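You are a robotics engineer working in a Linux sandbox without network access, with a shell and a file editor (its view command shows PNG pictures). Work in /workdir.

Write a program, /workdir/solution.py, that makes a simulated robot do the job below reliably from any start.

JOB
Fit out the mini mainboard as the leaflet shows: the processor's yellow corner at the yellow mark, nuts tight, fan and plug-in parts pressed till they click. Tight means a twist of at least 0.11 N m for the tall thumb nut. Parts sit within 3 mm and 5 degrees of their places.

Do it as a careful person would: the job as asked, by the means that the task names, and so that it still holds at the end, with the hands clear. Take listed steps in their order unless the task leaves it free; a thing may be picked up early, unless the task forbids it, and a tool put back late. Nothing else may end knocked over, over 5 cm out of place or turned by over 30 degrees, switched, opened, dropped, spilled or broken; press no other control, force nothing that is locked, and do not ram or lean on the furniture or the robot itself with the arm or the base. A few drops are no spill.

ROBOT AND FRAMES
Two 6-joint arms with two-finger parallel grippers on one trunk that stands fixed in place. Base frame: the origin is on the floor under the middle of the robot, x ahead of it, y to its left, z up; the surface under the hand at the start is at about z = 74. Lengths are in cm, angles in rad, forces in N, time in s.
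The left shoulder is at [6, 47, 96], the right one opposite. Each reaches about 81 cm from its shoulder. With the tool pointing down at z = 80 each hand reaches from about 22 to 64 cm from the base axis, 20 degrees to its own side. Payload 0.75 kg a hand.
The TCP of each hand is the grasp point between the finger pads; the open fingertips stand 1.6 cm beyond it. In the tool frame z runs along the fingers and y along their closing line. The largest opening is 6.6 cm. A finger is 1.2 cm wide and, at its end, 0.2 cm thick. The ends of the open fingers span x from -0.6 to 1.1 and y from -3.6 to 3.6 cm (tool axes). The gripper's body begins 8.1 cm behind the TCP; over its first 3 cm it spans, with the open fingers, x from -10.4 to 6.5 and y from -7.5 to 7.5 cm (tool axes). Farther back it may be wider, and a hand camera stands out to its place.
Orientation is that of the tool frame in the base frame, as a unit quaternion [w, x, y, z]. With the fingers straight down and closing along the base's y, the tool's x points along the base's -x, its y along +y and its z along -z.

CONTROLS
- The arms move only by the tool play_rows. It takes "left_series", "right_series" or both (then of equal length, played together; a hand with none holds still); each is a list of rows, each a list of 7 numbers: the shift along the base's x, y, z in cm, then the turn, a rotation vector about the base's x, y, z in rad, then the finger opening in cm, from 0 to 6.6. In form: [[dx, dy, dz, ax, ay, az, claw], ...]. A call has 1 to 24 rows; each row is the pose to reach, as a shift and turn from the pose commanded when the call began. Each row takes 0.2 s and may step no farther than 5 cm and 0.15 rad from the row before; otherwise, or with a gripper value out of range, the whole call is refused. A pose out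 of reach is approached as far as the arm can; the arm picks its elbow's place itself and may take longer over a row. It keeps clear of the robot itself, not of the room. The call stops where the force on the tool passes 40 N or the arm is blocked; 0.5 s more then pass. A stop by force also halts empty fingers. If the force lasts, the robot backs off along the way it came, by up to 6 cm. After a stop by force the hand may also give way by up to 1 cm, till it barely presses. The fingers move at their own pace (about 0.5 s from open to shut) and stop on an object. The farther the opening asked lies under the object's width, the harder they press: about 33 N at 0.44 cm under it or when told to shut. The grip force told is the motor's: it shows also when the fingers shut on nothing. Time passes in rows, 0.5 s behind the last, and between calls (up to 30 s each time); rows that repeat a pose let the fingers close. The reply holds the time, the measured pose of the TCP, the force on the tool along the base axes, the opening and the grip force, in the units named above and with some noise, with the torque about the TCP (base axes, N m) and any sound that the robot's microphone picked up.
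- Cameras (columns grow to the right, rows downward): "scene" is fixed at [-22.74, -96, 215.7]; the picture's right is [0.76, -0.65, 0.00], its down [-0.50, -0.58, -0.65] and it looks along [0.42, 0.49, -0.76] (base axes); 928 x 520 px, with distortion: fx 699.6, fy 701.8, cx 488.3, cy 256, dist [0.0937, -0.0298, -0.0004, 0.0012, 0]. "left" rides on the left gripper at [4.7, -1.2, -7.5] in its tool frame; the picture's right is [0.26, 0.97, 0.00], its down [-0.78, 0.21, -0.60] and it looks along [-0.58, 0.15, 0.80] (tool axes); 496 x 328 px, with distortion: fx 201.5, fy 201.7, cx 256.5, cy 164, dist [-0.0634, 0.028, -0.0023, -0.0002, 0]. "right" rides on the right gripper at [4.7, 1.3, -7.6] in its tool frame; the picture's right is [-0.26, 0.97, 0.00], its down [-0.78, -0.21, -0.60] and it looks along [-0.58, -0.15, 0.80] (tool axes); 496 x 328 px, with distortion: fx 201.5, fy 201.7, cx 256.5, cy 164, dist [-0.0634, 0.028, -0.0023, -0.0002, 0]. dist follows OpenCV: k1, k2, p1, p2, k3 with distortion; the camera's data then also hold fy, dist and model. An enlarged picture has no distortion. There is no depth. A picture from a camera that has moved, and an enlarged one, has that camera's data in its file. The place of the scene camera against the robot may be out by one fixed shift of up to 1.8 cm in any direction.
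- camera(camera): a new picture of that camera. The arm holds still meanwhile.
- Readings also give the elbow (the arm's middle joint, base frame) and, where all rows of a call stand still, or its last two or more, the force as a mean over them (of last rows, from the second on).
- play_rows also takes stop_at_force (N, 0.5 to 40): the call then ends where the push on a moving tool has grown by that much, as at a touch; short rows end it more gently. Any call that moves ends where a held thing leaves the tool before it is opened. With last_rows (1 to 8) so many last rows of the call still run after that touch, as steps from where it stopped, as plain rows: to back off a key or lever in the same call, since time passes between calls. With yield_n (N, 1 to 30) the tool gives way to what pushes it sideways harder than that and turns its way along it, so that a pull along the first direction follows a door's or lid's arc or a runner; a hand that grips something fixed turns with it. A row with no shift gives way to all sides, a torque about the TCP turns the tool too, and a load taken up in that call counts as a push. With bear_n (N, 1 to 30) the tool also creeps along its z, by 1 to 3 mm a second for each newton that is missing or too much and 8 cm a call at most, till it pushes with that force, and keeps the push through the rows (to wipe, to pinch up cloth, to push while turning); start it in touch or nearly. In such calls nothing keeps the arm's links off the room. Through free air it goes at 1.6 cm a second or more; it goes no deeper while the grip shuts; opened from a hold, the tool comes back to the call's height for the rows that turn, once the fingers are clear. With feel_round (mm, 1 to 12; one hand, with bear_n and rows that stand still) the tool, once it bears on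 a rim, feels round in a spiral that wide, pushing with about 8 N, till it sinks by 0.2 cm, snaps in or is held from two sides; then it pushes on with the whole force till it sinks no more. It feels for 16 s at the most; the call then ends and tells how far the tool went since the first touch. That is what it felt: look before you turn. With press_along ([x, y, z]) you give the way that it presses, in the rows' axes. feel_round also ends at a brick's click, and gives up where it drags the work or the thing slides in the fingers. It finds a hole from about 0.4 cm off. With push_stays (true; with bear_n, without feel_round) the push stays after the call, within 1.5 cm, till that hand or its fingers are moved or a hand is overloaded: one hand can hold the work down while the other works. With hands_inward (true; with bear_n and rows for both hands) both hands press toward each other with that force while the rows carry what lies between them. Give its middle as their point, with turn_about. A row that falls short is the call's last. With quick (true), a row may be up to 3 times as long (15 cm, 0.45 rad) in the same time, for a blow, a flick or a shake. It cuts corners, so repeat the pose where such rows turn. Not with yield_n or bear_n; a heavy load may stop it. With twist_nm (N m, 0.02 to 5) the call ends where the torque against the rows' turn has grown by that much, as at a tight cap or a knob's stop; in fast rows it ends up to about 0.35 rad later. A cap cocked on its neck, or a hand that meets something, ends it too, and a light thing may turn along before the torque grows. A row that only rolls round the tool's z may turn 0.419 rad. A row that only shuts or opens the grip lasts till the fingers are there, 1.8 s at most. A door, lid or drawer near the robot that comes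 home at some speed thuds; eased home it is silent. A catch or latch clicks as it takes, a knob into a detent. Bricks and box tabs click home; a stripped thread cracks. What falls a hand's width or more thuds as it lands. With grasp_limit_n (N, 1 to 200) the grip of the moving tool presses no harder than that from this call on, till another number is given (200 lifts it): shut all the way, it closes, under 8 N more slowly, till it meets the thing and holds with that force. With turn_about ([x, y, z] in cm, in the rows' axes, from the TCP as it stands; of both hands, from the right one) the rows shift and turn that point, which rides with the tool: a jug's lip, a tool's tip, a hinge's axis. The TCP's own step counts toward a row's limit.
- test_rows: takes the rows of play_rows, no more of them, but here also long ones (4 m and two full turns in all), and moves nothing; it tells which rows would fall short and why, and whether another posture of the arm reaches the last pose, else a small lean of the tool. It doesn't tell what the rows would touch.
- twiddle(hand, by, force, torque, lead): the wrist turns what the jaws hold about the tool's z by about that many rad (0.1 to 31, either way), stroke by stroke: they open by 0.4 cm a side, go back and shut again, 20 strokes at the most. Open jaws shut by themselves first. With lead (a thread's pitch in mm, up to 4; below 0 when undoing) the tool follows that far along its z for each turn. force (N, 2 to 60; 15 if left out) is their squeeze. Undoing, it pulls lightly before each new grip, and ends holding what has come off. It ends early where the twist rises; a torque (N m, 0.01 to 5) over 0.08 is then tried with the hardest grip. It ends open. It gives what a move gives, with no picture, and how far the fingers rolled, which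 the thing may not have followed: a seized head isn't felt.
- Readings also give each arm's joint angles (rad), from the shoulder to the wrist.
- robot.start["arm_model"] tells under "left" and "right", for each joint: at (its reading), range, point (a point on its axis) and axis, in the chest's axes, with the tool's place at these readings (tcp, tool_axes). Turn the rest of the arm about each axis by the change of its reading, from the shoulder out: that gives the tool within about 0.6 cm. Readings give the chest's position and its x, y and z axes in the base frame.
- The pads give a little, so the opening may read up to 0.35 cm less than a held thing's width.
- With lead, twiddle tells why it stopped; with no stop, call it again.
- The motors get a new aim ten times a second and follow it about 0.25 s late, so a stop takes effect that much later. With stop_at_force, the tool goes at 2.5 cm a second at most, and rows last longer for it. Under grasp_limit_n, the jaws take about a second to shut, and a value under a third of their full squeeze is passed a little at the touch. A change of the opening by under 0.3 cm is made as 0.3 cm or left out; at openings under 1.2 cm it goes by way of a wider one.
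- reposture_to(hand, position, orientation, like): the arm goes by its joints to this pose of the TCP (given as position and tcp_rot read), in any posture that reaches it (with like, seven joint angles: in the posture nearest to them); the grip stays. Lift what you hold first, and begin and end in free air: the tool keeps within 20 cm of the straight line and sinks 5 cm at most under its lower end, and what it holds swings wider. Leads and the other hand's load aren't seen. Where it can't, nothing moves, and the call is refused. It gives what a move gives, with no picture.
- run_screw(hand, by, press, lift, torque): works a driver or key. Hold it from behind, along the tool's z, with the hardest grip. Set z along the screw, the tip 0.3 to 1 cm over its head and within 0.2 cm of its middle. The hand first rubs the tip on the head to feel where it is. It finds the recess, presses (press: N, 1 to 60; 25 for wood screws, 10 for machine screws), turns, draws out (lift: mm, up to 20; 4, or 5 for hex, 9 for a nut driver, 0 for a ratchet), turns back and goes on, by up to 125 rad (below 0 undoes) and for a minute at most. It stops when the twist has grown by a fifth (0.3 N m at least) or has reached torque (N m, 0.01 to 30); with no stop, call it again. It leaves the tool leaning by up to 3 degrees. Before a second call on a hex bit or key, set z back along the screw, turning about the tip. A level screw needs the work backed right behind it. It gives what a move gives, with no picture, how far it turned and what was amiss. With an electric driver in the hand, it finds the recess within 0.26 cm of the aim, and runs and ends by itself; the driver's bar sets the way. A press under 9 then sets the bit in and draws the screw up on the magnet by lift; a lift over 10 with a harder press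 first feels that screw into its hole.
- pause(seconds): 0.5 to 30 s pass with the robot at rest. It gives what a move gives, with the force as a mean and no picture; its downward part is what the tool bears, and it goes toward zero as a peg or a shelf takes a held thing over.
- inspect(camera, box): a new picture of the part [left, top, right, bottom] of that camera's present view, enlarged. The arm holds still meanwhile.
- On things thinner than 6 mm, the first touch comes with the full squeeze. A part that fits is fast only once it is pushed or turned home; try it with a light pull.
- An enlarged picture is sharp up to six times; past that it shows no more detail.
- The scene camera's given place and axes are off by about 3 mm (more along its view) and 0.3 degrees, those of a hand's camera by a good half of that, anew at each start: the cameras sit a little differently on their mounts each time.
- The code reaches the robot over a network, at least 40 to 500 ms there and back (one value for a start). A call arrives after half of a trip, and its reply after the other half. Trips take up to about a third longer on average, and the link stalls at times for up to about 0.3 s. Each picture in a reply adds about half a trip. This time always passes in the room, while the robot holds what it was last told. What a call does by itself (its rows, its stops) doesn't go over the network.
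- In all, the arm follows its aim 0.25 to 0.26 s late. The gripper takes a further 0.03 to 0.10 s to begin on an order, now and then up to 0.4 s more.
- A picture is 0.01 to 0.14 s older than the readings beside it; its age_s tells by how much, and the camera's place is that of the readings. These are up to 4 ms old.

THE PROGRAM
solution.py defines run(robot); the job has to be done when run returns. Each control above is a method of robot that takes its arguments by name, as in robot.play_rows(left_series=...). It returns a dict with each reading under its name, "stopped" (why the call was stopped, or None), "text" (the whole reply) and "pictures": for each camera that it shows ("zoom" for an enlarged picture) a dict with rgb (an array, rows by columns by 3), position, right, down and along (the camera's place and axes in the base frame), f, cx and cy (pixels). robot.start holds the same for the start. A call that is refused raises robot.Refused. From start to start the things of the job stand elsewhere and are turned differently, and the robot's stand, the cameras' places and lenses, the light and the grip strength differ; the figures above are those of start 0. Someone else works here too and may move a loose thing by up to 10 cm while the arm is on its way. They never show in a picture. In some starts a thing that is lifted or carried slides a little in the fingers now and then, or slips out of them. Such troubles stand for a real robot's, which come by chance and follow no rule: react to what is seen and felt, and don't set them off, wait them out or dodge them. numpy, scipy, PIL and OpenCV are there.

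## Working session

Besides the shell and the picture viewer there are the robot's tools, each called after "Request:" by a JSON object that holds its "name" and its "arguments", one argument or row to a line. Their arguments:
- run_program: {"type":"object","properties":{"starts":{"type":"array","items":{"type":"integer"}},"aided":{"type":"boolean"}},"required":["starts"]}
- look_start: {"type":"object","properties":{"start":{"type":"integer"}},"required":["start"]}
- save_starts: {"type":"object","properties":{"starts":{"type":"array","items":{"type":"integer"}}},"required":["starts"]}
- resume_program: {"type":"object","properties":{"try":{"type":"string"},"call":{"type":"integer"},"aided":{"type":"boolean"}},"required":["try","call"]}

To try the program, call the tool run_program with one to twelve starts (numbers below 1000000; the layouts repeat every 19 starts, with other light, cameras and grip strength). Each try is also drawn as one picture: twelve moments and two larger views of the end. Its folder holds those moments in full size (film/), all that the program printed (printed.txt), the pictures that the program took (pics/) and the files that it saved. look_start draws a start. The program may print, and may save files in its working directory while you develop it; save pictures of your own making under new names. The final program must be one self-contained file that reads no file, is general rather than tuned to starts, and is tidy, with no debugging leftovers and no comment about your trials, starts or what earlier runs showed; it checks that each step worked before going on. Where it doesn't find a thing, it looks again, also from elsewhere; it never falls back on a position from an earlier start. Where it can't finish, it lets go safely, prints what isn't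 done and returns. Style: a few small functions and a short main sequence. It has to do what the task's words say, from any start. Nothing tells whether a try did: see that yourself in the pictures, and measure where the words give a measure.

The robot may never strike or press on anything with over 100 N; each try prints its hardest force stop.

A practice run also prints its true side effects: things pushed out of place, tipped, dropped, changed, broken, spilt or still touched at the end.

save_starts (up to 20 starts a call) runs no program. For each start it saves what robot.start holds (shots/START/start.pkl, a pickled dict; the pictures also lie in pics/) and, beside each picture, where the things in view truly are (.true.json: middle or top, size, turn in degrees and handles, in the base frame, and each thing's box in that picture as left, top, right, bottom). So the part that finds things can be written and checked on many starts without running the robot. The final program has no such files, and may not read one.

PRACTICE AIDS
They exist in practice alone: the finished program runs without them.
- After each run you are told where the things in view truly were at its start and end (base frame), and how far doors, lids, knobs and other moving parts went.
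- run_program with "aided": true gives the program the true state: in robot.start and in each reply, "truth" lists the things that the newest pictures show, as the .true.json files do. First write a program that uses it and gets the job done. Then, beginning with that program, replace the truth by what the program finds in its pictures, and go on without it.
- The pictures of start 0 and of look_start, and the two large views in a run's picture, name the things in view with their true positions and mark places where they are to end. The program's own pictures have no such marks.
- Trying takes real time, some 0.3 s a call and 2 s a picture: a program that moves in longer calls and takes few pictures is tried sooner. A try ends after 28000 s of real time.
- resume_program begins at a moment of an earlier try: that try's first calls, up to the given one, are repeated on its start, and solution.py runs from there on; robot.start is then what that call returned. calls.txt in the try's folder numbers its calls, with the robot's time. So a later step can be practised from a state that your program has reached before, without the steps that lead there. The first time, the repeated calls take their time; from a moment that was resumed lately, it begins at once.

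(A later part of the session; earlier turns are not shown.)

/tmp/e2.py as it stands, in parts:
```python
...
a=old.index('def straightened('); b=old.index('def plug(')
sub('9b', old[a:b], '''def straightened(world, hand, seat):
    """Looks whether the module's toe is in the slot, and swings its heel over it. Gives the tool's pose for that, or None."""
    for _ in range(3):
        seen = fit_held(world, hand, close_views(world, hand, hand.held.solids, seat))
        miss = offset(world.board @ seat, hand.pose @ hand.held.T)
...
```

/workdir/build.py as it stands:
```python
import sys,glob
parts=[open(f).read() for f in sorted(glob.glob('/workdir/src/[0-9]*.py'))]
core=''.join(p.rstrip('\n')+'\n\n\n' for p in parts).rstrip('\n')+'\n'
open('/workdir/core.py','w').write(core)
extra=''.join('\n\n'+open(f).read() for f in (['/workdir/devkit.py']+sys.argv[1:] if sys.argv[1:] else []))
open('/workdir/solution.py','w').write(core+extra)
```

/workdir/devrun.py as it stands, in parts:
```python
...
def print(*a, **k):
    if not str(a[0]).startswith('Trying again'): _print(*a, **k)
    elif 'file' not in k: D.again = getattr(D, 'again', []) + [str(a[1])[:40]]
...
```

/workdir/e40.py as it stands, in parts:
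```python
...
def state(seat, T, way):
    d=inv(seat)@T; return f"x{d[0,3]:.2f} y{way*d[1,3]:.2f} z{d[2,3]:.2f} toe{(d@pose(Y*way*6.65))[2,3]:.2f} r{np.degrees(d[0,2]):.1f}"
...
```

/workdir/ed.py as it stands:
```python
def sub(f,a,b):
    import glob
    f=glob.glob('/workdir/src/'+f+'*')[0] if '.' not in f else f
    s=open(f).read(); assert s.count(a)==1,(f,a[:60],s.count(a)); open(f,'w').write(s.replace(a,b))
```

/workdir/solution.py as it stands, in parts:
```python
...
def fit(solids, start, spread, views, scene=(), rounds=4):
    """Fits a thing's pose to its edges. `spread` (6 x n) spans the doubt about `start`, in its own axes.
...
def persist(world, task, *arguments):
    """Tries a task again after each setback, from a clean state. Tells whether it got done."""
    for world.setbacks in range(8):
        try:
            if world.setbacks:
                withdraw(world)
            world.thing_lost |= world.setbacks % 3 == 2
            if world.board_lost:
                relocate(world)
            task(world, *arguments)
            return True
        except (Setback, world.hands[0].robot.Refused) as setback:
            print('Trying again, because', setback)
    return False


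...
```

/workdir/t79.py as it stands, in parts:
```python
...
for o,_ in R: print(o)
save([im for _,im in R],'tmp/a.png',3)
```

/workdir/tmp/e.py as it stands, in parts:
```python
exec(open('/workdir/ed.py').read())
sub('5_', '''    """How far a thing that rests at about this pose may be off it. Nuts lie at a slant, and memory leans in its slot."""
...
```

```bash
cd /workdir; python3 - <<'EOF'
exec(open('/workdir/ed.py').read())
sub('9c', '''    """Tries a task again after each setback, from a clean state. Tells whether it got done."""''', '''    """Tries a task again from a clean state after each setback, refused call or unsolvable fit. Tells whether it got done."""''')
sub('9c', "except (Setback, world.hands[0].robot.Refused) as setback:", "except (Setback, world.hands[0].robot.Refused, ValueError) as setback:")
EOF
python3 build.py; python3 -m pyflakes solution.py 2>&1 | head; python3 - <<'EOF'
import ast,re,builtins
s=open('/workdir/solution.py').read(); t=ast.parse(s)
names=[n.id for n in ast.walk(t) if isinstance(n,ast.Name) and isinstance(n.ctx,ast.Load)]+[n.attr for n in ast.walk(t) if isinstance(n,ast.Attribute) and isinstance(n.ctx,ast.Load)]
defs=[n.name for n in ast.walk(t) if isinstance(n,(ast.FunctionDef,ast.ClassDef))]
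stored={n.id for n in ast.walk(t) if isinstance(n,ast.Name) and isinstance(n.ctx,ast.Store)}|{a.arg for a in ast.walk(t) if isinstance(a,ast.arg)}
print('unused defs',[d for d in defs if d not in names and not d.startswith('__')])
print('unused stored',[d for d in stored if d not in names])
print('undefined',{n.id for n in ast.walk(t) if isinstance(n,ast.Name)}-stored-set(defs)-set(dir(builtins)))
print('attrs stored unused',{n.attr for n in ast.walk(t) if isinstance(n,ast.Attribute) and isinstance(n.ctx,ast.Store)}-set(names))
print(re.findall(r'open\(|truth|pickle',s), len(s), max(map(len,s.split('\n'))))
EOF
cp solution.py final_A.py
```

```text
python3.13: No module named pyflakes
unused defs ['run']
unused stored ['_']
undefined {'setback', 'Rotation', 'ConvexHull', 'least_squares', 'np', 'namedtuple', 'cv2'}
attrs stored unused set()
[] 98833 136
```

Request:
{"name": "run_program", "arguments": {
  "starts": [133,134,135,136,137,138,139,140,141,142,143,144],
  "aided": false
}}

```text
start 133: the program ran to its end; ended at 2485 s after 1613 calls; force stops 0; side effects: none; picture: runs/068_start133/film.png
truly, at the start (base frame, cm): green mainboard middle [45.4, -2.4, 76.0], turned -87.0 degrees; processor middle [36.8, 12.5, 75.7], turned -75.0 degrees; low cooler middle [48.9, 21.4, 75.5], turned 1.0 degrees; orange spacer middle [52.4, 13.3, 74.6], turned 4.0 degrees; orange spacer middle [44.5, 14.1, 74.6], turned 160.0 degrees; orange spacer middle [50.1, 31.3, 74.6], turned -96.0 degrees; orange spacer middle [52.1, 34.7, 74.6], turned -126.0 degrees; tall thumb nut middle [58.9, -12.7, 75.0], turned -123.0 degrees; tall thumb nut middle [50.6, -18.7, 75.0], turned -22.0 degrees; tall thumb nut middle [54.3, -30.1, 75.3], turned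 -173.0 degrees; tall thumb nut middle [70.3, -39.2, 75.0], turned 154.0 degrees; red memory module middle [40.1, -20.2, 76.2], turned -93.0 degrees; red memory module middle [39.9, -24.4, 76.2], turned -93.0 degrees; small fan middle [36.4, 24.2, 74.6], turned -43.0 degrees; blue drive middle [39.4, -34.9, 74.6], turned -149.0 degrees; gold heat sink middle [50.4, -34.9, 74.8], turned -109.0 degrees
truly, at the end (base frame, cm): green mainboard middle [44.6, -2.7, 76.0], turned -87.0 degrees; processor middle [45.6, -0.4, 75.8], turned -88.0 degrees; low cooler middle [45.6, -0.3, 77.7], turned 93.0 degrees; orange spacer middle [49.5, -4.0, 76.0], turned -23.0 degrees; orange spacer middle [49.3, 3.5, 76.0], turned 165.0 degrees; orange spacer middle [42.1, -4.3, 76.0], turned -107.0 degrees; orange spacer middle [41.7, 3.2, 76.0], turned -125.0 degrees; tall thumb nut middle [42.1, -4.3, 78.4], turned -15.0 degrees; tall thumb nut middle [49.2, 3.5, 78.4], turned -153.0 degrees; tall thumb nut middle [49.6, -4.0, 78.4], turned -49.0 degrees; tall thumb nut middle [41.7, 3.2, 78.4], turned 149.0 degrees; red memory module middle [45.6, -7.6, 77.2], turned -87.0 degrees; red memory module middle [45.7, -10.0, 77.2], turned -87.0 degrees; small fan middle [45.6, -0.3, 79.5], turned 93.0 degrees; blue drive middle [38.2, 0.6, 76.1], turned 92.0 degrees; gold heat sink middle [38.5, -5.5, 76.4], turned -88.0 degrees
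Trying again, because the heat sink has moved
Trying again, because it isn't clear how the nut lies in the fingers
The board is fitted out.

start 134: the program ran to its end; ended at 2630 s after 1561 calls; force stops 0; side effects: none; picture: runs/068_start134/film.png
truly, at the start (base frame, cm): green mainboard middle [42.7, 7.2, 76.0], turned 1.0 degrees; processor middle [42.9, 22.3, 75.7], turned -107.0 degrees; low cooler middle [48.1, 32.6, 75.5], turned 84.0 degrees; orange spacer middle [30.2, 26.0, 74.6], turned 93.0 degrees; orange spacer middle [60.4, 39.0, 74.6], turned -14.0 degrees; orange spacer middle [30.1, 33.5, 74.6], turned -79.0 degrees; orange spacer middle [29.4, 21.7, 74.6], turned 93.0 degrees; tall thumb nut middle [46.4, -8.4, 75.0], turned 53.0 degrees; tall thumb nut middle [50.0, -16.5, 75.8], turned -71.0 degrees; tall thumb nut middle [57.6, -20.1, 75.0], turned 8.0 degrees; tall thumb nut middle [62.9, -26.3, 75.0], turned 103.0 degrees; red memory module middle [35.7, -5.9, 76.2], turned -101.0 degrees; red memory module middle [34.9, -10.0, 76.2], turned -101.0 degrees; small fan middle [36.1, 32.1, 74.6], turned -101.0 degrees; blue drive middle [42.3, -20.2, 74.6], turned -128.0 degrees; gold heat sink middle [32.9, -21.8, 74.8], turned -123.0 degrees
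truly, at the end (base frame, cm): green mainboard middle [41.3, 7.4, 76.0], turned 0.0 degrees; processor middle [39.1, 8.6, 75.8], turned 0.0 degrees; low cooler middle [39.0, 8.7, 77.7], turned 0.0 degrees; orange spacer middle [42.8, 12.4, 76.0], turned 93.0 degrees; orange spacer middle [35.2, 12.4, 76.0], turned -73.0 degrees; orange spacer middle [35.4, 4.8, 76.0], turned -74.0 degrees; orange spacer middle [42.8, 4.9, 76.0], turned 93.0 degrees; tall thumb nut middle [35.3, 12.3, 78.4], turned -160.0 degrees; tall thumb nut middle [42.8, 4.9, 78.4], turned -154.0 degrees; tall thumb nut middle [42.8, 12.4, 78.4], turned -178.0 degrees; tall thumb nut middle [35.3, 4.8, 78.4], turned -125.0 degrees; red memory module middle [46.2, 8.3, 77.2], turned -179.0 degrees; red memory module middle [48.5, 8.3, 77.2], turned -179.0 degrees; small fan middle [39.0, 8.7, 79.5], turned -180.0 degrees; blue drive middle [37.7, 1.2, 76.1], turned 0.0 degrees; gold heat sink middle [43.9, 1.2, 76.4], turned -179.0 degrees
Trying again, because the spacer has moved
Trying again, because the left arm was stopped: stopped in row 9 (left hand): the held thing left the tool; the commanded pose is now the measured one
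Trying again, because the left arm was stopped: stopped in row 10 (left hand): the held thing left the tool; the commanded pose is now the measured one
The board is fitted out.

start 135: the program ran to its end; ended at 2655 s after 1888 calls; force stops 0; side effects: none; picture: runs/068_start135/film.png
truly, at the start (base frame, cm): green mainboard middle [52.6, 6.1, 76.0], turned -93.0 degrees; processor middle [43.0, 26.4, 75.7], turned -65.0 degrees; low cooler middle [53.2, 22.3, 75.5], turned -86.0 degrees; orange spacer middle [44.6, 32.4, 74.6], turned 67.0 degrees; orange spacer middle [66.5, 36.1, 74.6], turned 152.0 degrees; orange spacer middle [42.8, 41.9, 74.6], turned 2.0 degrees; orange spacer middle [40.1, 5.7, 74.6], turned -154.0 degrees; tall thumb nut middle [59.2, -7.9, 75.3], turned 165.0 degrees; tall thumb nut middle [61.2, -12.1, 76.4], turned -90.0 degrees; tall thumb nut middle [55.4, -16.9, 75.0], turned 53.0 degrees; tall thumb nut middle [57.0, -32.7, 75.0], turned 44.0 degrees; red memory module middle [47.7, -6.9, 76.2], turned -90.0 degrees; red memory module middle [47.7, -11.1, 76.2], turned -90.0 degrees; small fan middle [51.9, 34.0, 74.6], turned 107.0 degrees; blue drive middle [46.3, -23.6, 74.6], turned -2.0 degrees; gold heat sink middle [43.8, 19.8, 74.8], turned 152.0 degrees
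truly, at the end (base frame, cm): green mainboard middle [50.8, 8.1, 76.0], turned -85.0 degrees; processor middle [51.7, 10.5, 75.8], turned -85.0 degrees; low cooler middle [51.7, 10.5, 77.7], turned -85.0 degrees; orange spacer middle [47.7, 13.8, 76.0], turned 56.0 degrees; orange spacer middle [55.8, 7.1, 76.0], turned 143.0 degrees; orange spacer middle [55.1, 14.5, 76.0], turned -24.0 degrees; orange spacer middle [48.3, 6.4, 76.0], turned -163.0 degrees; tall thumb nut middle [48.4, 6.3, 78.4], turned -135.0 degrees; tall thumb nut middle [55.2, 14.5, 78.4], turned -140.0 degrees; tall thumb nut middle [47.7, 13.8, 78.4], turned 118.0 degrees; tall thumb nut middle [55.9, 7.0, 78.4], turned -154.0 degrees; red memory module middle [52.0, 3.2, 77.2], turned -85.0 degrees; red memory module middle [52.3, 0.9, 77.2], turned -85.0 degrees; small fan middle [51.7, 10.5, 79.5], turned 96.0 degrees; blue drive middle [44.3, 11.1, 76.1], turned 95.0 degrees; gold heat sink middle [44.8, 5.0, 76.4], turned 95.0 degrees
Trying again, because the right arm was stopped: stopped in row 6 (right hand): the held thing left the tool; the commanded pose is now the measured one
Trying again, because the memory didn't go in
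The board is fitted out.

start 136: the program ran to its end; ended at 2446 s after 1390 calls; force stops 0; side effects: none; picture: runs/068_start136/film.png
truly, at the start (base frame, cm): green mainboard middle [37.5, -0.7, 76.0], turned -84.0 degrees; processor middle [31.1, 18.0, 75.7], turned -71.0 degrees; low cooler middle [41.1, 16.9, 75.5], turned -9.0 degrees; orange spacer middle [24.1, 10.8, 74.6], turned -150.0 degrees; orange spacer middle [31.9, 24.6, 74.6], turned -136.0 degrees; orange spacer middle [29.9, 28.7, 74.6], turned -167.0 degrees; tall thumb nut middle [43.4, -16.9, 75.0], turned -93.0 degrees; tall thumb nut middle [46.2, -22.1, 76.4], turned -90.0 degrees; tall thumb nut middle [52.0, -28.8, 75.0], turned 164.0 degrees; tall thumb nut middle [57.8, -34.0, 75.0], turned 10.0 degrees; red memory module middle [32.8, -16.2, 76.2], turned -86.0 degrees; red memory module middle [33.0, -20.3, 76.2], turned -86.0 degrees; small fan middle [41.8, 27.0, 74.6], turned -61.0 degrees; blue drive middle [28.2, -37.5, 74.6], turned -7.0 degrees; gold heat sink middle [53.8, -38.9, 74.8], turned -92.0 degrees; purple radio module middle [36.5, -37.0, 74.7], turned -103.0 degrees
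truly, at the end (base frame, cm): green mainboard middle [37.6, -1.3, 76.0], turned -88.0 degrees; processor middle [38.8, 0.9, 75.8], turned -88.0 degrees; low cooler middle [38.8, 1.0, 77.7], turned -88.0 degrees; orange spacer middle [35.1, -3.0, 76.0], turned 137.0 degrees; orange spacer middle [34.9, 4.6, 76.0], turned -44.0 degrees; orange spacer middle [42.6, -2.8, 76.0], turned -150.0 degrees; orange spacer middle [42.4, 4.8, 76.0], turned -165.0 degrees; tall thumb nut middle [35.1, -3.0, 78.4], turned 37.0 degrees; tall thumb nut middle [42.6, -2.7, 78.4], turned -112.0 degrees; tall thumb nut middle [34.9, 4.5, 78.4], turned 5.0 degrees; tall thumb nut middle [42.4, 4.8, 78.4], turned -119.0 degrees; red memory module middle [38.7, -8.6, 77.2], turned -88.0 degrees; red memory module middle [38.6, -6.3, 77.2], turned -88.0 degrees; small fan middle [38.8, 1.0, 79.5], turned -88.0 degrees; blue drive middle [31.3, 2.1, 76.1], turned 92.0 degrees; gold heat sink middle [31.5, -4.1, 76.4], turned -88.0 degrees
Trying again, because the left arm was stopped: stopped in row 13 (left hand): the held thing left the tool; the commanded pose is now the measured one
Trying again, because no memory was found
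The board is fitted out.

start 137: the program ran to its end; ended at 639 s after 549 calls; force stops 0; side effects: none; picture: runs/068_start137/film.png
truly, at the start (base frame, cm): green mainboard middle [40.8, 2.9, 76.0], turned -92.0 degrees; processor middle [30.9, 19.0, 75.7], turned -93.0 degrees; low cooler middle [46.3, 20.5, 75.5], turned -86.0 degrees; orange spacer middle [46.1, 35.7, 74.6], turned -87.0 degrees; orange spacer middle [36.5, 41.0, 74.6], turned -29.0 degrees; orange spacer middle [60.6, 30.0, 74.6], turned 125.0 degrees; orange spacer middle [38.3, 16.4, 74.6], turned -101.0 degrees; tall thumb nut middle [46.2, -10.0, 75.0], turned -21.0 degrees; tall thumb nut middle [49.3, -15.5, 75.3], turned 130.0 degrees; tall thumb nut middle [68.8, -22.3, 75.0], turned -33.0 degrees; tall thumb nut middle [50.5, -32.6, 75.0], turned 174.0 degrees; red memory module middle [35.7, -9.8, 76.2], turned -92.0 degrees; red memory module middle [35.6, -14.0, 76.2], turned -92.0 degrees; small fan middle [37.3, 34.9, 74.6], turned -148.0 degrees; blue drive middle [33.8, -25.6, 74.6], turned -75.0 degrees; gold heat sink middle [28.1, -21.5, 74.8], turned -44.0 degrees
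truly, at the end (base frame, cm): green mainboard middle [40.8, 2.9, 76.0], turned -92.0 degrees; processor middle [39.2, 4.5, 75.9], turned 75.0 degrees; low cooler middle [46.3, 20.5, 75.5], turned -86.0 degrees; orange spacer middle [46.1, 35.7, 74.6], turned -87.0 degrees; orange spacer middle [36.5, 41.0, 74.6], turned -29.0 degrees; orange spacer middle [60.6, 30.0, 74.6], turned 125.0 degrees; orange spacer middle [38.3, 16.4, 74.6], turned -101.0 degrees; tall thumb nut middle [46.2, -10.0, 75.0], turned -21.0 degrees; tall thumb nut middle [49.3, -15.5, 75.3], turned 130.0 degrees; tall thumb nut middle [68.8, -22.3, 75.0], turned -33.0 degrees; tall thumb nut middle [50.5, -32.6, 75.0], turned 174.0 degrees; red memory module middle [35.7, -9.8, 76.2], turned -92.0 degrees; red memory module middle [35.6, -14.0, 76.2], turned -92.0 degrees; small fan middle [37.3, 34.9, 74.6], turned -148.0 degrees; blue drive middle [33.8, -25.6, 74.6], turned -75.0 degrees; gold heat sink middle [28.1, -21.5, 74.8], turned -44.0 degrees
Trying again, because the left arm was stopped: stopped in row 10 (left hand): the held thing left the tool; the commanded pose is now the measured one
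Trying again, because no processor was found
Trying again, because no processor was found
Trying again, because the processor isn't where it was seen
Trying again, because no processor was found
Trying again, because no processor was found
Trying again, because no processor was found
Trying again, because no processor was found
Not done: processor, heat sink, drive, radio, spacer, spacer, spacer, spacer, cooler, nut, nut, nut, nut, fan, memory, memory

start 138: the program ran to its end; ended at 2321 s after 1568 calls; force stops 0; side effects: none; picture: runs/068_start138/film.png
truly, at the start (base frame, cm): green mainboard middle [48.6, -1.4, 76.0], turned -90.0 degrees; processor middle [35.6, 12.4, 75.7], turned -78.0 degrees; low cooler middle [51.6, 15.8, 75.5], turned -86.0 degrees; orange spacer middle [43.4, 18.7, 74.6], turned -144.0 degrees; orange spacer middle [47.7, 29.0, 74.6], turned -48.0 degrees; orange spacer middle [36.8, 23.4, 74.6], turned 134.0 degrees; orange spacer middle [56.8, 32.1, 74.6], turned 65.0 degrees; tall thumb nut middle [56.2, -17.3, 76.4], turned -90.0 degrees; tall thumb nut middle [52.2, -21.2, 75.0], turned 25.0 degrees; tall thumb nut middle [51.6, -26.6, 74.9], turned 146.0 degrees; tall thumb nut middle [52.5, -32.1, 75.0], turned 123.0 degrees; red memory module middle [41.7, -19.4, 76.2], turned -79.0 degrees; red memory module middle [42.4, -23.6, 76.2], turned -79.0 degrees; small fan middle [48.2, 35.9, 74.6], turned 42.0 degrees; blue drive middle [38.9, -39.3, 74.6], turned -115.0 degrees; gold heat sink middle [65.3, -30.6, 74.8], turned 19.0 degrees
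truly, at the end (base frame, cm): green mainboard middle [45.9, -1.0, 76.0], turned -92.0 degrees; processor middle [47.1, 1.2, 75.8], turned -92.0 degrees; low cooler middle [47.1, 1.2, 77.7], turned -92.0 degrees; orange spacer middle [50.7, -2.7, 76.0], turned -88.0 degrees; orange spacer middle [43.2, -2.4, 76.0], turned -50.0 degrees; orange spacer middle [43.5, 5.1, 76.0], turned 131.0 degrees; orange spacer middle [50.9, 4.8, 76.0], turned 63.0 degrees; tall thumb nut middle [50.8, -2.7, 78.4], turned -132.0 degrees; tall thumb nut middle [51.0, 4.8, 78.4], turned 98.0 degrees; tall thumb nut middle [43.5, 5.1, 78.4], turned 127.0 degrees; tall thumb nut middle [43.3, -2.4, 78.4], turned -137.0 degrees; red memory module middle [46.5, -6.0, 77.2], turned 88.0 degrees; red memory module middle [46.4, -8.3, 77.2], turned -92.0 degrees; small fan middle [47.1, 1.2, 79.5], turned 178.0 degrees; blue drive middle [39.8, 2.8, 76.1], turned 88.0 degrees; gold heat sink middle [39.6, -3.4, 76.4], turned 89.0 degrees
Trying again, because the processor wasn't gripped as planned
Trying again, because the right arm was stopped: stopped in row 16 (right hand): the held thing left the tool; the commanded pose is now the measured one
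The board is fitted out.

start 139: the program ran to its end; ended at 1924 s after 1299 calls; force stops 0; side effects: none; picture: runs/068_start139/film.png
truly, at the start (base frame, cm): green mainboard middle [42.4, 6.0, 76.0], turned -94.0 degrees; processor middle [30.6, 26.1, 75.7], turned -111.0 degrees; low cooler middle [43.1, 27.9, 75.5], turned -80.0 degrees; orange spacer middle [31.9, 33.0, 74.6], turned -101.0 degrees; orange spacer middle [51.4, 45.7, 74.6], turned 52.0 degrees; orange spacer middle [29.3, 16.6, 74.6], turned 94.0 degrees; orange spacer middle [33.6, 36.7, 74.6], turned 11.0 degrees; tall thumb nut middle [47.5, -7.8, 75.0], turned -124.0 degrees; tall thumb nut middle [46.1, -14.7, 75.0], turned 95.0 degrees; tall thumb nut middle [45.4, -23.0, 75.0], turned 167.0 degrees; tall thumb nut middle [40.1, -34.5, 75.0], turned -163.0 degrees; red memory module middle [37.7, -6.9, 76.2], turned -90.0 degrees; red memory module middle [37.7, -11.1, 76.2], turned -90.0 degrees; small fan middle [32.4, 42.1, 74.6], turned 11.0 degrees; blue drive middle [35.5, -24.7, 74.6], turned -107.0 degrees; gold heat sink middle [30.6, -17.4, 74.8], turned 171.0 degrees
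truly, at the end (base frame, cm): green mainboard middle [41.8, 6.2, 76.0], turned -92.0 degrees; processor middle [43.1, 8.3, 75.8], turned -92.0 degrees; low cooler middle [43.1, 8.4, 77.7], turned -93.0 degrees; orange spacer middle [39.5, 12.2, 76.0], turned -103.0 degrees; orange spacer middle [47.0, 11.9, 76.0], turned 19.0 degrees; orange spacer middle [46.8, 4.4, 76.0], turned 75.0 degrees; orange spacer middle [39.2, 4.8, 76.0], turned 9.0 degrees; tall thumb nut middle [39.2, 4.7, 78.4], turned 162.0 degrees; tall thumb nut middle [46.7, 4.4, 78.4], turned -175.0 degrees; tall thumb nut middle [39.5, 12.2, 78.4], turned -136.0 degrees; tall thumb nut middle [47.0, 11.9, 78.4], turned -159.0 degrees; red memory module middle [42.3, -1.1, 77.2], turned -92.0 degrees; red memory module middle [42.4, 1.1, 77.2], turned 88.0 degrees; small fan middle [43.1, 8.4, 79.5], turned -92.0 degrees; blue drive middle [35.8, 10.0, 76.1], turned 88.0 degrees; gold heat sink middle [35.5, 3.8, 76.4], turned -92.0 degrees
The board is fitted out.

start 140: the program ran to its end; ended at 1963 s after 1347 calls; force stops 0; side effects: none; picture: runs/068_start140/film.png
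truly, at the start (base frame, cm): green mainboard middle [34.7, 5.3, 76.0], turned 0.0 degrees; processor middle [33.5, 20.9, 75.7], turned -104.0 degrees; low cooler middle [44.1, 21.6, 75.5], turned -74.0 degrees; orange spacer middle [50.9, 11.7, 74.6], turned 175.0 degrees; orange spacer middle [28.1, 33.0, 74.6], turned 13.0 degrees; orange spacer middle [48.4, 40.4, 74.6], turned 50.0 degrees; orange spacer middle [36.5, 32.9, 74.6], turned 144.0 degrees; tall thumb nut middle [51.4, -1.6, 75.0], turned -172.0 degrees; tall thumb nut middle [47.4, -6.5, 75.0], turned -80.0 degrees; tall thumb nut middle [62.9, -19.3, 75.0], turned -134.0 degrees; tall thumb nut middle [68.7, -19.3, 75.0], turned 82.0 degrees; red memory module middle [36.0, -9.4, 76.2], turned -85.0 degrees; red memory module middle [36.4, -13.6, 76.2], turned -85.0 degrees; small fan middle [49.9, 48.1, 74.6], turned -72.0 degrees; blue drive middle [65.1, -29.6, 74.6], turned -37.0 degrees; gold heat sink middle [52.2, -29.8, 74.8], turned 160.0 degrees
truly, at the end (base frame, cm): green mainboard middle [34.3, 5.1, 76.0], turned 0.0 degrees; processor middle [32.1, 6.3, 75.8], turned 0.0 degrees; low cooler middle [32.1, 6.2, 77.7], turned -180.0 degrees; orange spacer middle [28.3, 10.0, 76.0], turned 175.0 degrees; orange spacer middle [35.9, 2.5, 76.0], turned -1.0 degrees; orange spacer middle [28.4, 2.5, 76.0], turned 50.0 degrees; orange spacer middle [35.8, 10.1, 76.0], turned 145.0 degrees; tall thumb nut middle [28.4, 2.5, 78.4], turned -96.0 degrees; tall thumb nut middle [35.8, 10.0, 78.4], turned -150.0 degrees; tall thumb nut middle [28.3, 10.0, 78.4], turned -103.0 degrees; red memory module middle [41.6, 5.9, 77.2], turned -180.0 degrees; red memory module middle [39.3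, 5.9, 77.2], turned -180.0 degrees; small fan middle [32.1, 6.2, 79.5], turned 90.0 degrees; blue drive middle [30.7, -1.1, 76.1], turned 0.0 degrees; gold heat sink middle [36.9, -1.1, 76.4], turned 180.0 degrees; purple radio module middle [27.1, 6.2, 76.2], turned -179.0 degrees
Trying again, because the memory isn't where it was seen
The board is fitted out.

start 141: the program ran to its end; ended at 3295 s after 1937 calls; force stops 0; side effects: none; picture: runs/068_start141/film.png
truly, at the start (base frame, cm): green mainboard middle [46.0, 1.0, 76.0], turned -90.0 degrees; processor middle [36.3, 15.3, 75.7], turned -81.0 degrees; low cooler middle [39.1, 39.2, 75.5], turned 22.0 degrees; orange spacer middle [33.4, 1.2, 74.6], turned -109.0 degrees; orange spacer middle [52.7, 15.9, 74.6], turned 119.0 degrees; orange spacer middle [49.3, 16.3, 74.6], turned -116.0 degrees; orange spacer middle [64.3, 32.6, 74.6], turned -122.0 degrees; tall thumb nut middle [52.5, -16.3, 75.0], turned -114.0 degrees; tall thumb nut middle [54.9, -26.8, 75.8], turned -20.0 degrees; tall thumb nut middle [41.4, -23.5, 75.0], turned 141.0 degrees; tall thumb nut middle [63.1, -36.1, 75.0], turned -178.0 degrees; red memory module middle [42.7, -11.9, 76.2], turned -90.0 degrees; red memory module middle [42.7, -16.1, 76.2], turned -90.0 degrees; small fan middle [39.6, 24.8, 74.6], turned 80.0 degrees; blue drive middle [69.6, -25.2, 74.6], turned -123.0 degrees; gold heat sink middle [36.2, -20.8, 74.8], turned 23.0 degrees
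truly, at the end (base frame, cm): green mainboard middle [45.2, 0.8, 76.0], turned -88.0 degrees; processor middle [46.3, 3.0, 75.8], turned -88.0 degrees; low cooler middle [46.4, 3.1, 77.7], turned 92.0 degrees; orange spacer middle [50.2, -0.6, 76.0], turned -123.0 degrees; orange spacer middle [42.4, 6.7, 76.0], turned 105.0 degrees; orange spacer middle [49.9, 6.9, 76.0], turned -158.0 degrees; orange spacer middle [42.6, -0.8, 76.0], turned -121.0 degrees; tall thumb nut middle [50.2, -0.6, 78.4], turned 162.0 degrees; tall thumb nut middle [42.7, -0.8, 78.4], turned 128.0 degrees; tall thumb nut middle [50.0, 6.9, 78.4], turned -168.0 degrees; red memory module middle [46.1, -4.2, 77.2], turned 92.0 degrees; red memory module middle [46.2, -6.5, 77.2], turned 92.0 degrees; small fan middle [46.4, 3.1, 79.5], turned 1.0 degrees; gold heat sink middle [39.1, -2.0, 76.4], turned 92.0 degrees; purple keycap middle [32.0, 59.6, 74.5], turned -90.0 degrees; teal keycap middle [38.2, 59.6, 74.5], turned -90.0 degrees
Trying again, because the right arm was stopped: stopped in row 5 (right hand): the held thing left the tool; the commanded pose is now the measured one
Trying again, because the fingers didn't get down
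Trying again, because the nut isn't where it was seen
Trying again, because no nut was found
Trying again, because no nut was found
The board is fitted out.

start 142: the program ran to its end; ended at 2258 s after 1694 calls; force stops 0; side effects: none; picture: runs/068_start142/film.png
truly, at the start (base frame, cm): green mainboard middle [47.7, 3.3, 76.0], turned -91.0 degrees; processor middle [36.4, 17.0, 75.7], turned -91.0 degrees; low cooler middle [47.5, 21.5, 75.5], turned -93.0 degrees; orange spacer middle [33.7, 27.1, 74.6], turned -10.0 degrees; orange spacer middle [43.8, 30.2, 74.6], turned 173.0 degrees; orange spacer middle [37.5, 41.1, 74.6], turned 44.0 degrees; orange spacer middle [57.4, 16.0, 74.6], turned -144.0 degrees; tall thumb nut middle [50.1, -11.0, 75.0], turned -54.0 degrees; tall thumb nut middle [56.6, -19.7, 76.4], turned -93.0 degrees; tall thumb nut middle [53.5, -23.8, 75.2], turned 152.0 degrees; tall thumb nut middle [64.5, -28.9, 75.0], turned 133.0 degrees; red memory module middle [39.3, -15.1, 76.2], turned -92.0 degrees; red memory module middle [39.2, -19.3, 76.2], turned -92.0 degrees; small fan middle [53.7, 32.8, 74.6], turned -49.0 degrees; blue drive middle [43.3, -30.1, 74.6], turned -107.0 degrees; gold heat sink middle [34.1, 3.1, 74.8], turned 43.0 degrees
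truly, at the end (base frame, cm): green mainboard middle [47.0, 4.4, 76.0], turned -85.0 degrees; processor middle [48.0, 6.7, 75.8], turned -85.0 degrees; low cooler middle [48.0, 6.8, 77.7], turned -85.0 degrees; orange spacer middle [43.9, 10.2, 76.0], turned -22.0 degrees; orange spacer middle [51.4, 10.8, 76.0], turned 133.0 degrees; orange spacer middle [44.6, 2.7, 76.0], turned 24.0 degrees; orange spacer middle [52.1, 3.4, 76.0], turned -140.0 degrees; tall thumb nut middle [44.0, 10.1, 78.4], turned -46.0 degrees; tall thumb nut middle [51.4, 10.8, 78.4], turned -129.0 degrees; tall thumb nut middle [52.1, 3.3, 78.4], turned 163.0 degrees; tall thumb nut middle [44.6, 2.7, 78.4], turned -168.0 degrees; red memory module middle [48.5, -2.8, 77.2], turned -85.0 degrees; red memory module middle [48.3, -0.5, 77.2], turned 95.0 degrees; small fan middle [48.0, 6.8, 79.5], turned -175.0 degrees; blue drive middle [40.5, 7.5, 76.1], turned 95.0 degrees; gold heat sink middle [41.1, 1.3, 76.4], turned 95.0 degrees
Trying again, because the right arm was stopped: stopped in row 5 (right hand): the held thing left the tool; the commanded pose is now the measured one
Trying again, because the nut isn't where it was seen
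The board is fitted out.

start 143: the program ran to its end; ended at 1733 s after 1159 calls; force stops 0; side effects: none; picture: runs/068_start143/film.png
truly, at the start (base frame, cm): green mainboard middle [35.3, -11.1, 76.0], turned -94.0 degrees; processor middle [28.3, 3.4, 75.7], turned -86.0 degrees; low cooler middle [39.0, 7.1, 75.5], turned -88.0 degrees; orange spacer middle [35.7, 25.6, 74.6], turned 31.0 degrees; orange spacer middle [22.5, -12.3, 74.6], turned -71.0 degrees; orange spacer middle [47.7, -0.9, 74.6], turned -2.0 degrees; orange spacer middle [39.0, 19.3, 74.6], turned 49.0 degrees; tall thumb nut middle [44.9, -23.2, 74.9], turned 101.0 degrees; tall thumb nut middle [43.2, -30.4, 75.2], turned -150.0 degrees; tall thumb nut middle [47.2, -38.4, 75.8], turned 178.0 degrees; tall thumb nut middle [43.8, -46.1, 75.0], turned -27.0 degrees; red memory module middle [33.6, -27.0, 76.2], turned -91.0 degrees; red memory module middle [33.5, -31.2, 76.2], turned -91.0 degrees; small fan middle [27.2, 23.5, 74.6], turned 82.0 degrees; blue drive middle [26.0, -45.5, 74.6], turned 11.0 degrees; gold heat sink middle [37.9, -49.8, 74.8], turned 39.0 degrees
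truly, at the end (base frame, cm): green mainboard middle [35.0, -11.5, 76.0], turned -95.0 degrees; processor middle [36.4, -9.5, 75.8], turned -95.0 degrees; low cooler middle [36.3, -9.4, 77.7], turned -95.0 degrees; orange spacer middle [33.0, -5.4, 76.0], turned 147.0 degrees; orange spacer middle [39.8, -13.6, 76.0], turned 97.0 degrees; orange spacer middle [32.3, -12.8, 76.0], turned 2.0 degrees; tall thumb nut middle [32.3, -12.8, 78.4], turned -146.0 degrees; tall thumb nut middle [40.5, -6.1, 78.4], turned -104.0 degrees; tall thumb nut middle [33.0, -5.4, 78.4], turned -79.0 degrees; tall thumb nut middle [39.8, -13.5, 78.4], turned -116.0 degrees; red memory module middle [35.1, -18.9, 77.2], turned -95.0 degrees; red memory module middle [35.3, -16.6, 77.2], turned -95.0 degrees; small fan middle [36.3, -9.4, 79.5], turned 175.0 degrees; blue drive middle [29.1, -7.4, 76.1], turned 85.0 degrees; gold heat sink middle [28.6, -13.5, 76.4], turned 85.0 degrees; purple radio module middle [36.9, -4.5, 76.2], turned 84.0 degrees
The board is fitted out.

start 144: the program ran to its end; ended at 2585 s after 1623 calls; force stops 0; side effects: none; picture: runs/068_start144/film.png
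truly, at the start (base frame, cm): green mainboard middle [43.3, -4.1, 76.0], turned -88.0 degrees; processor middle [30.3, 13.4, 75.7], turned -78.0 degrees; low cooler middle [45.7, 16.1, 75.5], turned -108.0 degrees; orange spacer middle [27.4, 1.3, 74.6], turned -24.0 degrees; orange spacer middle [37.7, 15.6, 74.6], turned 75.0 degrees; orange spacer middle [48.7, 31.3, 74.6], turned -68.0 degrees; orange spacer middle [57.7, 23.4, 74.6], turned 157.0 degrees; tall thumb nut middle [51.2, -17.3, 76.4], turned -90.0 degrees; tall thumb nut middle [50.3, -23.2, 75.8], turned 83.0 degrees; tall thumb nut middle [56.0, -31.5, 75.0], turned -29.0 degrees; tall thumb nut middle [45.8, -33.0, 75.0], turned -158.0 degrees; red memory module middle [38.0, -18.8, 76.2], turned -101.0 degrees; red memory module middle [37.2, -22.9, 76.2], turned -101.0 degrees; small fan middle [34.3, 36.8, 74.6], turned -151.0 degrees; blue drive middle [39.3, -35.0, 74.6], turned -112.0 degrees; gold heat sink middle [63.3, -29.2, 74.8], turned 141.0 degrees
truly, at the end (base frame, cm): green mainboard middle [42.9, -3.6, 76.0], turned -84.0 degrees; processor middle [43.9, -1.3, 75.8], turned -84.0 degrees; low cooler middle [43.8, -1.2, 77.7], turned 96.0 degrees; orange spacer middle [48.0, -4.7, 76.0], turned -93.0 degrees; orange spacer middle [47.2, 2.9, 76.0], turned 81.0 degrees; orange spacer middle [39.8, 2.0, 76.0], turned -106.0 degrees; orange spacer middle [40.5, -5.4, 76.0], turned 151.0 degrees; tall thumb nut middle [48.0, -4.6, 78.4], turned -126.0 degrees; tall thumb nut middle [39.8, 2.1, 78.4], turned -116.0 degrees; tall thumb nut middle [47.2, 2.9, 78.4], turned -168.0 degrees; tall thumb nut middle [40.5, -5.4, 78.4], turned -98.0 degrees; red memory module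 middle [44.5, -10.7, 77.2], turned -84.0 degrees; red memory module middle [44.2, -8.5, 77.2], turned -84.0 degrees; small fan middle [43.8, -1.2, 79.5], turned 6.0 degrees; blue drive middle [36.4, -0.6, 76.1], turned -84.0 degrees; gold heat sink middle [37.0, -6.8, 76.4], turned 96.0 degrees
Trying again, because no memory was found
Trying again, because no memory was found
The board is fitted out.
```

```bash
cd /workdir; ls runs/068_start137/film; ls runs/068_start137/pics | wc -l; ls runs/068_start141/film
```

```text
00_0s.png
01_26s.png
02_51s.png
03_78s.png
04_106s.png
05_132s.png
06_194s.png
07_258s.png
08_329s.png
09_430s.png
10_537s.png
11_639s.png
710
00_0s.png
01_54s.png
02_138s.png
03_264s.png
04_531s.png
05_808s.png
06_1109s.png
07_1369s.png
08_1872s.png
09_2309s.png
10_2990s.png
11_3295s.png
```

View /workdir/runs/068_start141/film.png

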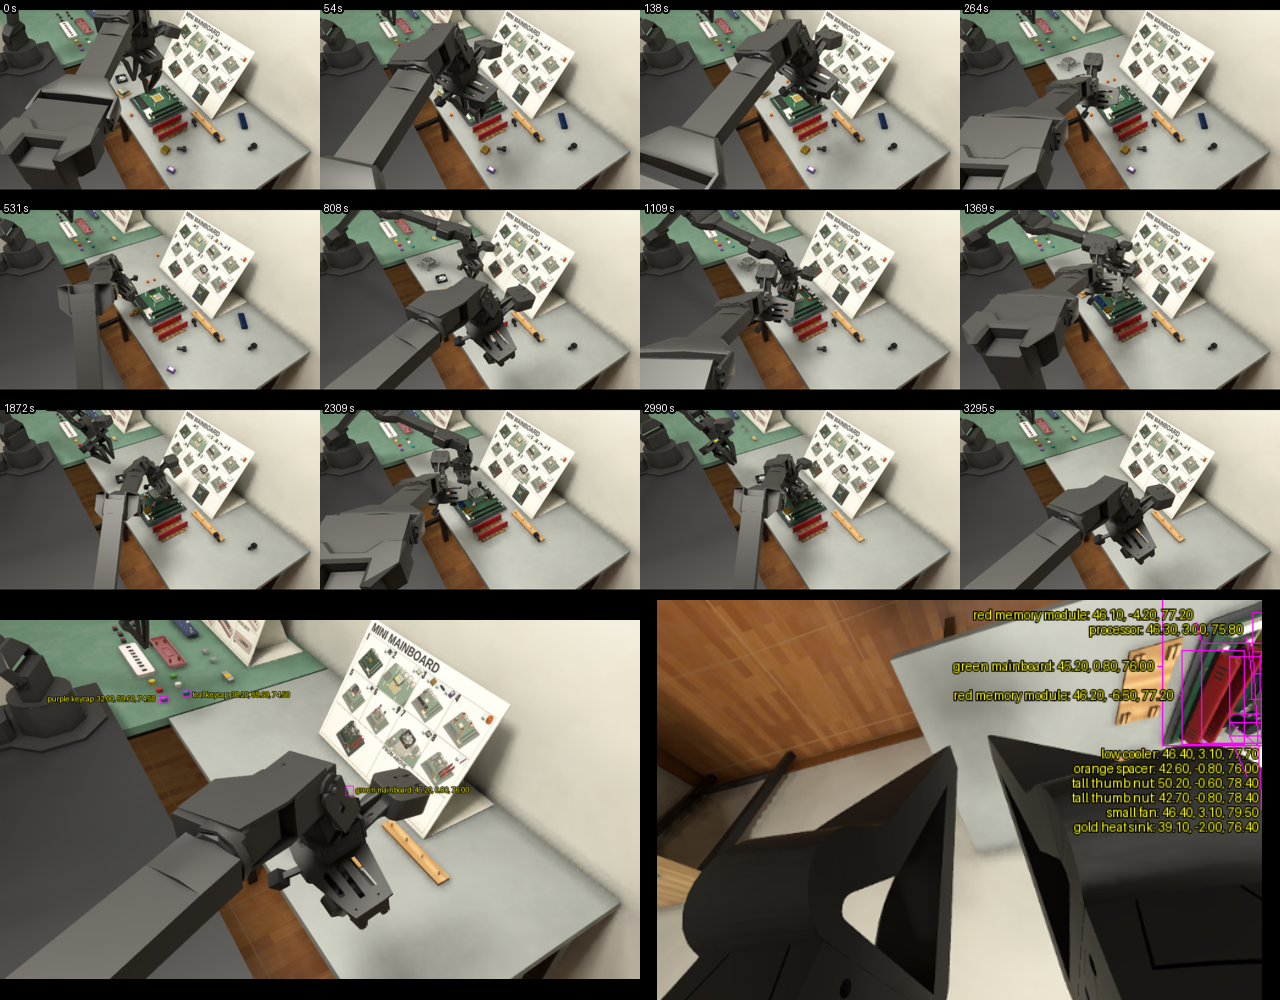

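View /workdir/runs/068_start137/film.png

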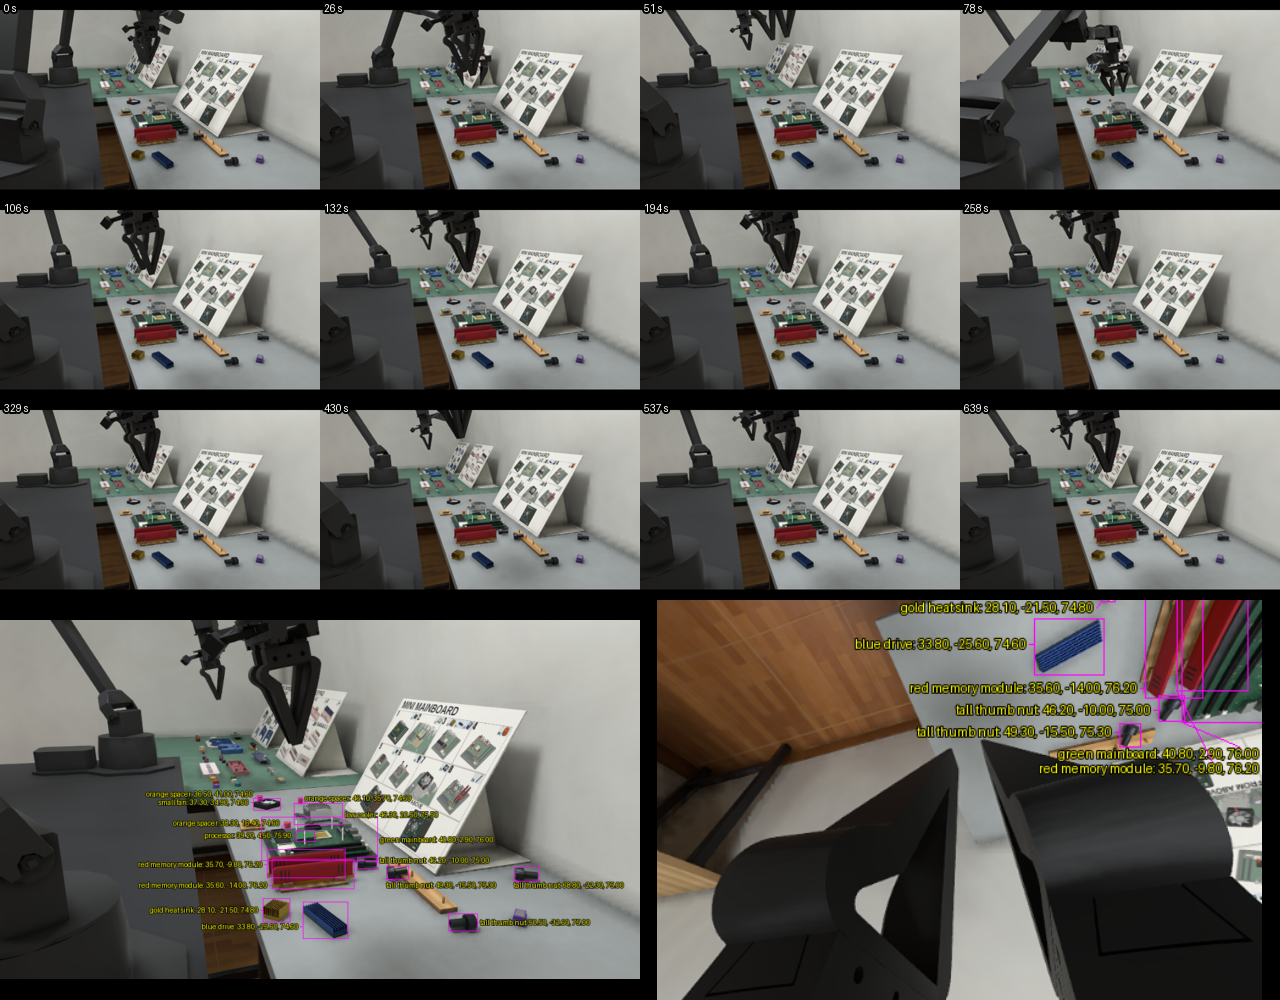

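```bash
cd /workdir; cat > endv.py <<'EOF'
# endv.py RUN start...: the last wide and close hand pictures of each try
import sys,glob,cv2,numpy as np
ims=[]
for s in sys.argv[2:]:
    f=sorted(glob.glob(f'runs/{sys.argv[1]}_start{s}/pics/*_zoom.png'),key=lambda p:int(p.split('/')[-1].split('_')[0]))
    for k in (-4,):
        im=cv2.imread(f[k]); im=cv2.resize(im,(496,328)); cv2.putText(im,str(s),(5,20),0,.7,(0,255,255),2); ims.append(im)
while len(ims)%3: ims.append(ims[0]*0)
cv2.imwrite('tmp/a.png',np.vstack([np.hstack(ims[i:i+3]) for i in range(0,len(ims),3)]))
EOF
python3 endv.py 068 133 134 135 136 138 139 140 141 142 143 144; sed -n 150,260p runs/068_start137/calls.txt | awk '{printf "%s:%s:%s ", $1,$2,substr($4,1,4)}'
```

```text
150:198.6:insp 151:198.9:insp 152:199.2:insp 153:201.5:play 154:201.8:insp 155:202.1:insp 156:202.4:insp 157:202.8:insp 158:205.7:play 159:207.3:play 160:209.8:play 161:210.1:insp 162:210.3:insp 163:210.7:insp 164:211.0:insp 165:213.5:play 166:213.7:insp 167:214.1:insp 168:214.4:insp 169:214.8:insp 170:217.1:play 171:217.3:insp 172:217.7:insp 173:218.1:insp 174:218.4:insp 175:220.7:play 176:220.9:insp 177:221.3:insp 178:221.7:insp 179:222.0:insp 180:224.3:play 181:224.5:insp 182:224.8:insp 183:225.2:insp 184:225.5:insp 185:228.4:play 186:243.7:play 187:245.3:play 188:246.6:play 189:248.1:play 190:249.1:repo 191:250.0:repo 192:251.5:play 193:253.8:play 194:254.1:insp 195:254.4:insp 196:254.7:insp 197:255.1:insp 198:257.6:play 199:257.8:insp 200:258.1:insp 201:258.5:insp 202:258.8:insp 203:261.2:play 204:261.4:insp 205:261.7:insp 206:262.0:insp 207:262.4:insp 208:264.7:play 209:265.0:insp 210:265.4:insp 211:265.7:insp 212:266.1:insp 213:268.3:play 214:268.5:insp 215:268.9:insp 216:269.2:insp 217:269.5:insp 218:272.4:play 219:274.0:play 220:276.3:play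 221:276.5:insp 222:276.9:insp 223:277.2:insp 224:277.6:insp 225:280.1:play 226:280.3:insp 227:280.6:insp 228:280.9:insp 229:281.3:insp 230:283.7:play 231:283.9:insp 232:284.2:insp 233:284.6:insp 234:284.9:insp 235:287.3:play 236:287.4:insp 237:287.8:insp 238:288.1:insp 239:288.5:insp 240:290.8:play 241:291.0:insp 242:291.3:insp 243:291.6:insp 244:291.9:insp 245:294.8:play 246:312.0:play 247:313.4:play 248:314.7:play 249:316.2:play 250:317.2:repo 251:318.1:repo 252:319.5:play 253:321.9:play 254:322.1:insp 255:322.4:insp 256:322.7:insp 257:323.0:insp 258:325.3:play 259:325.6:insp 260:325.9:insp 
```

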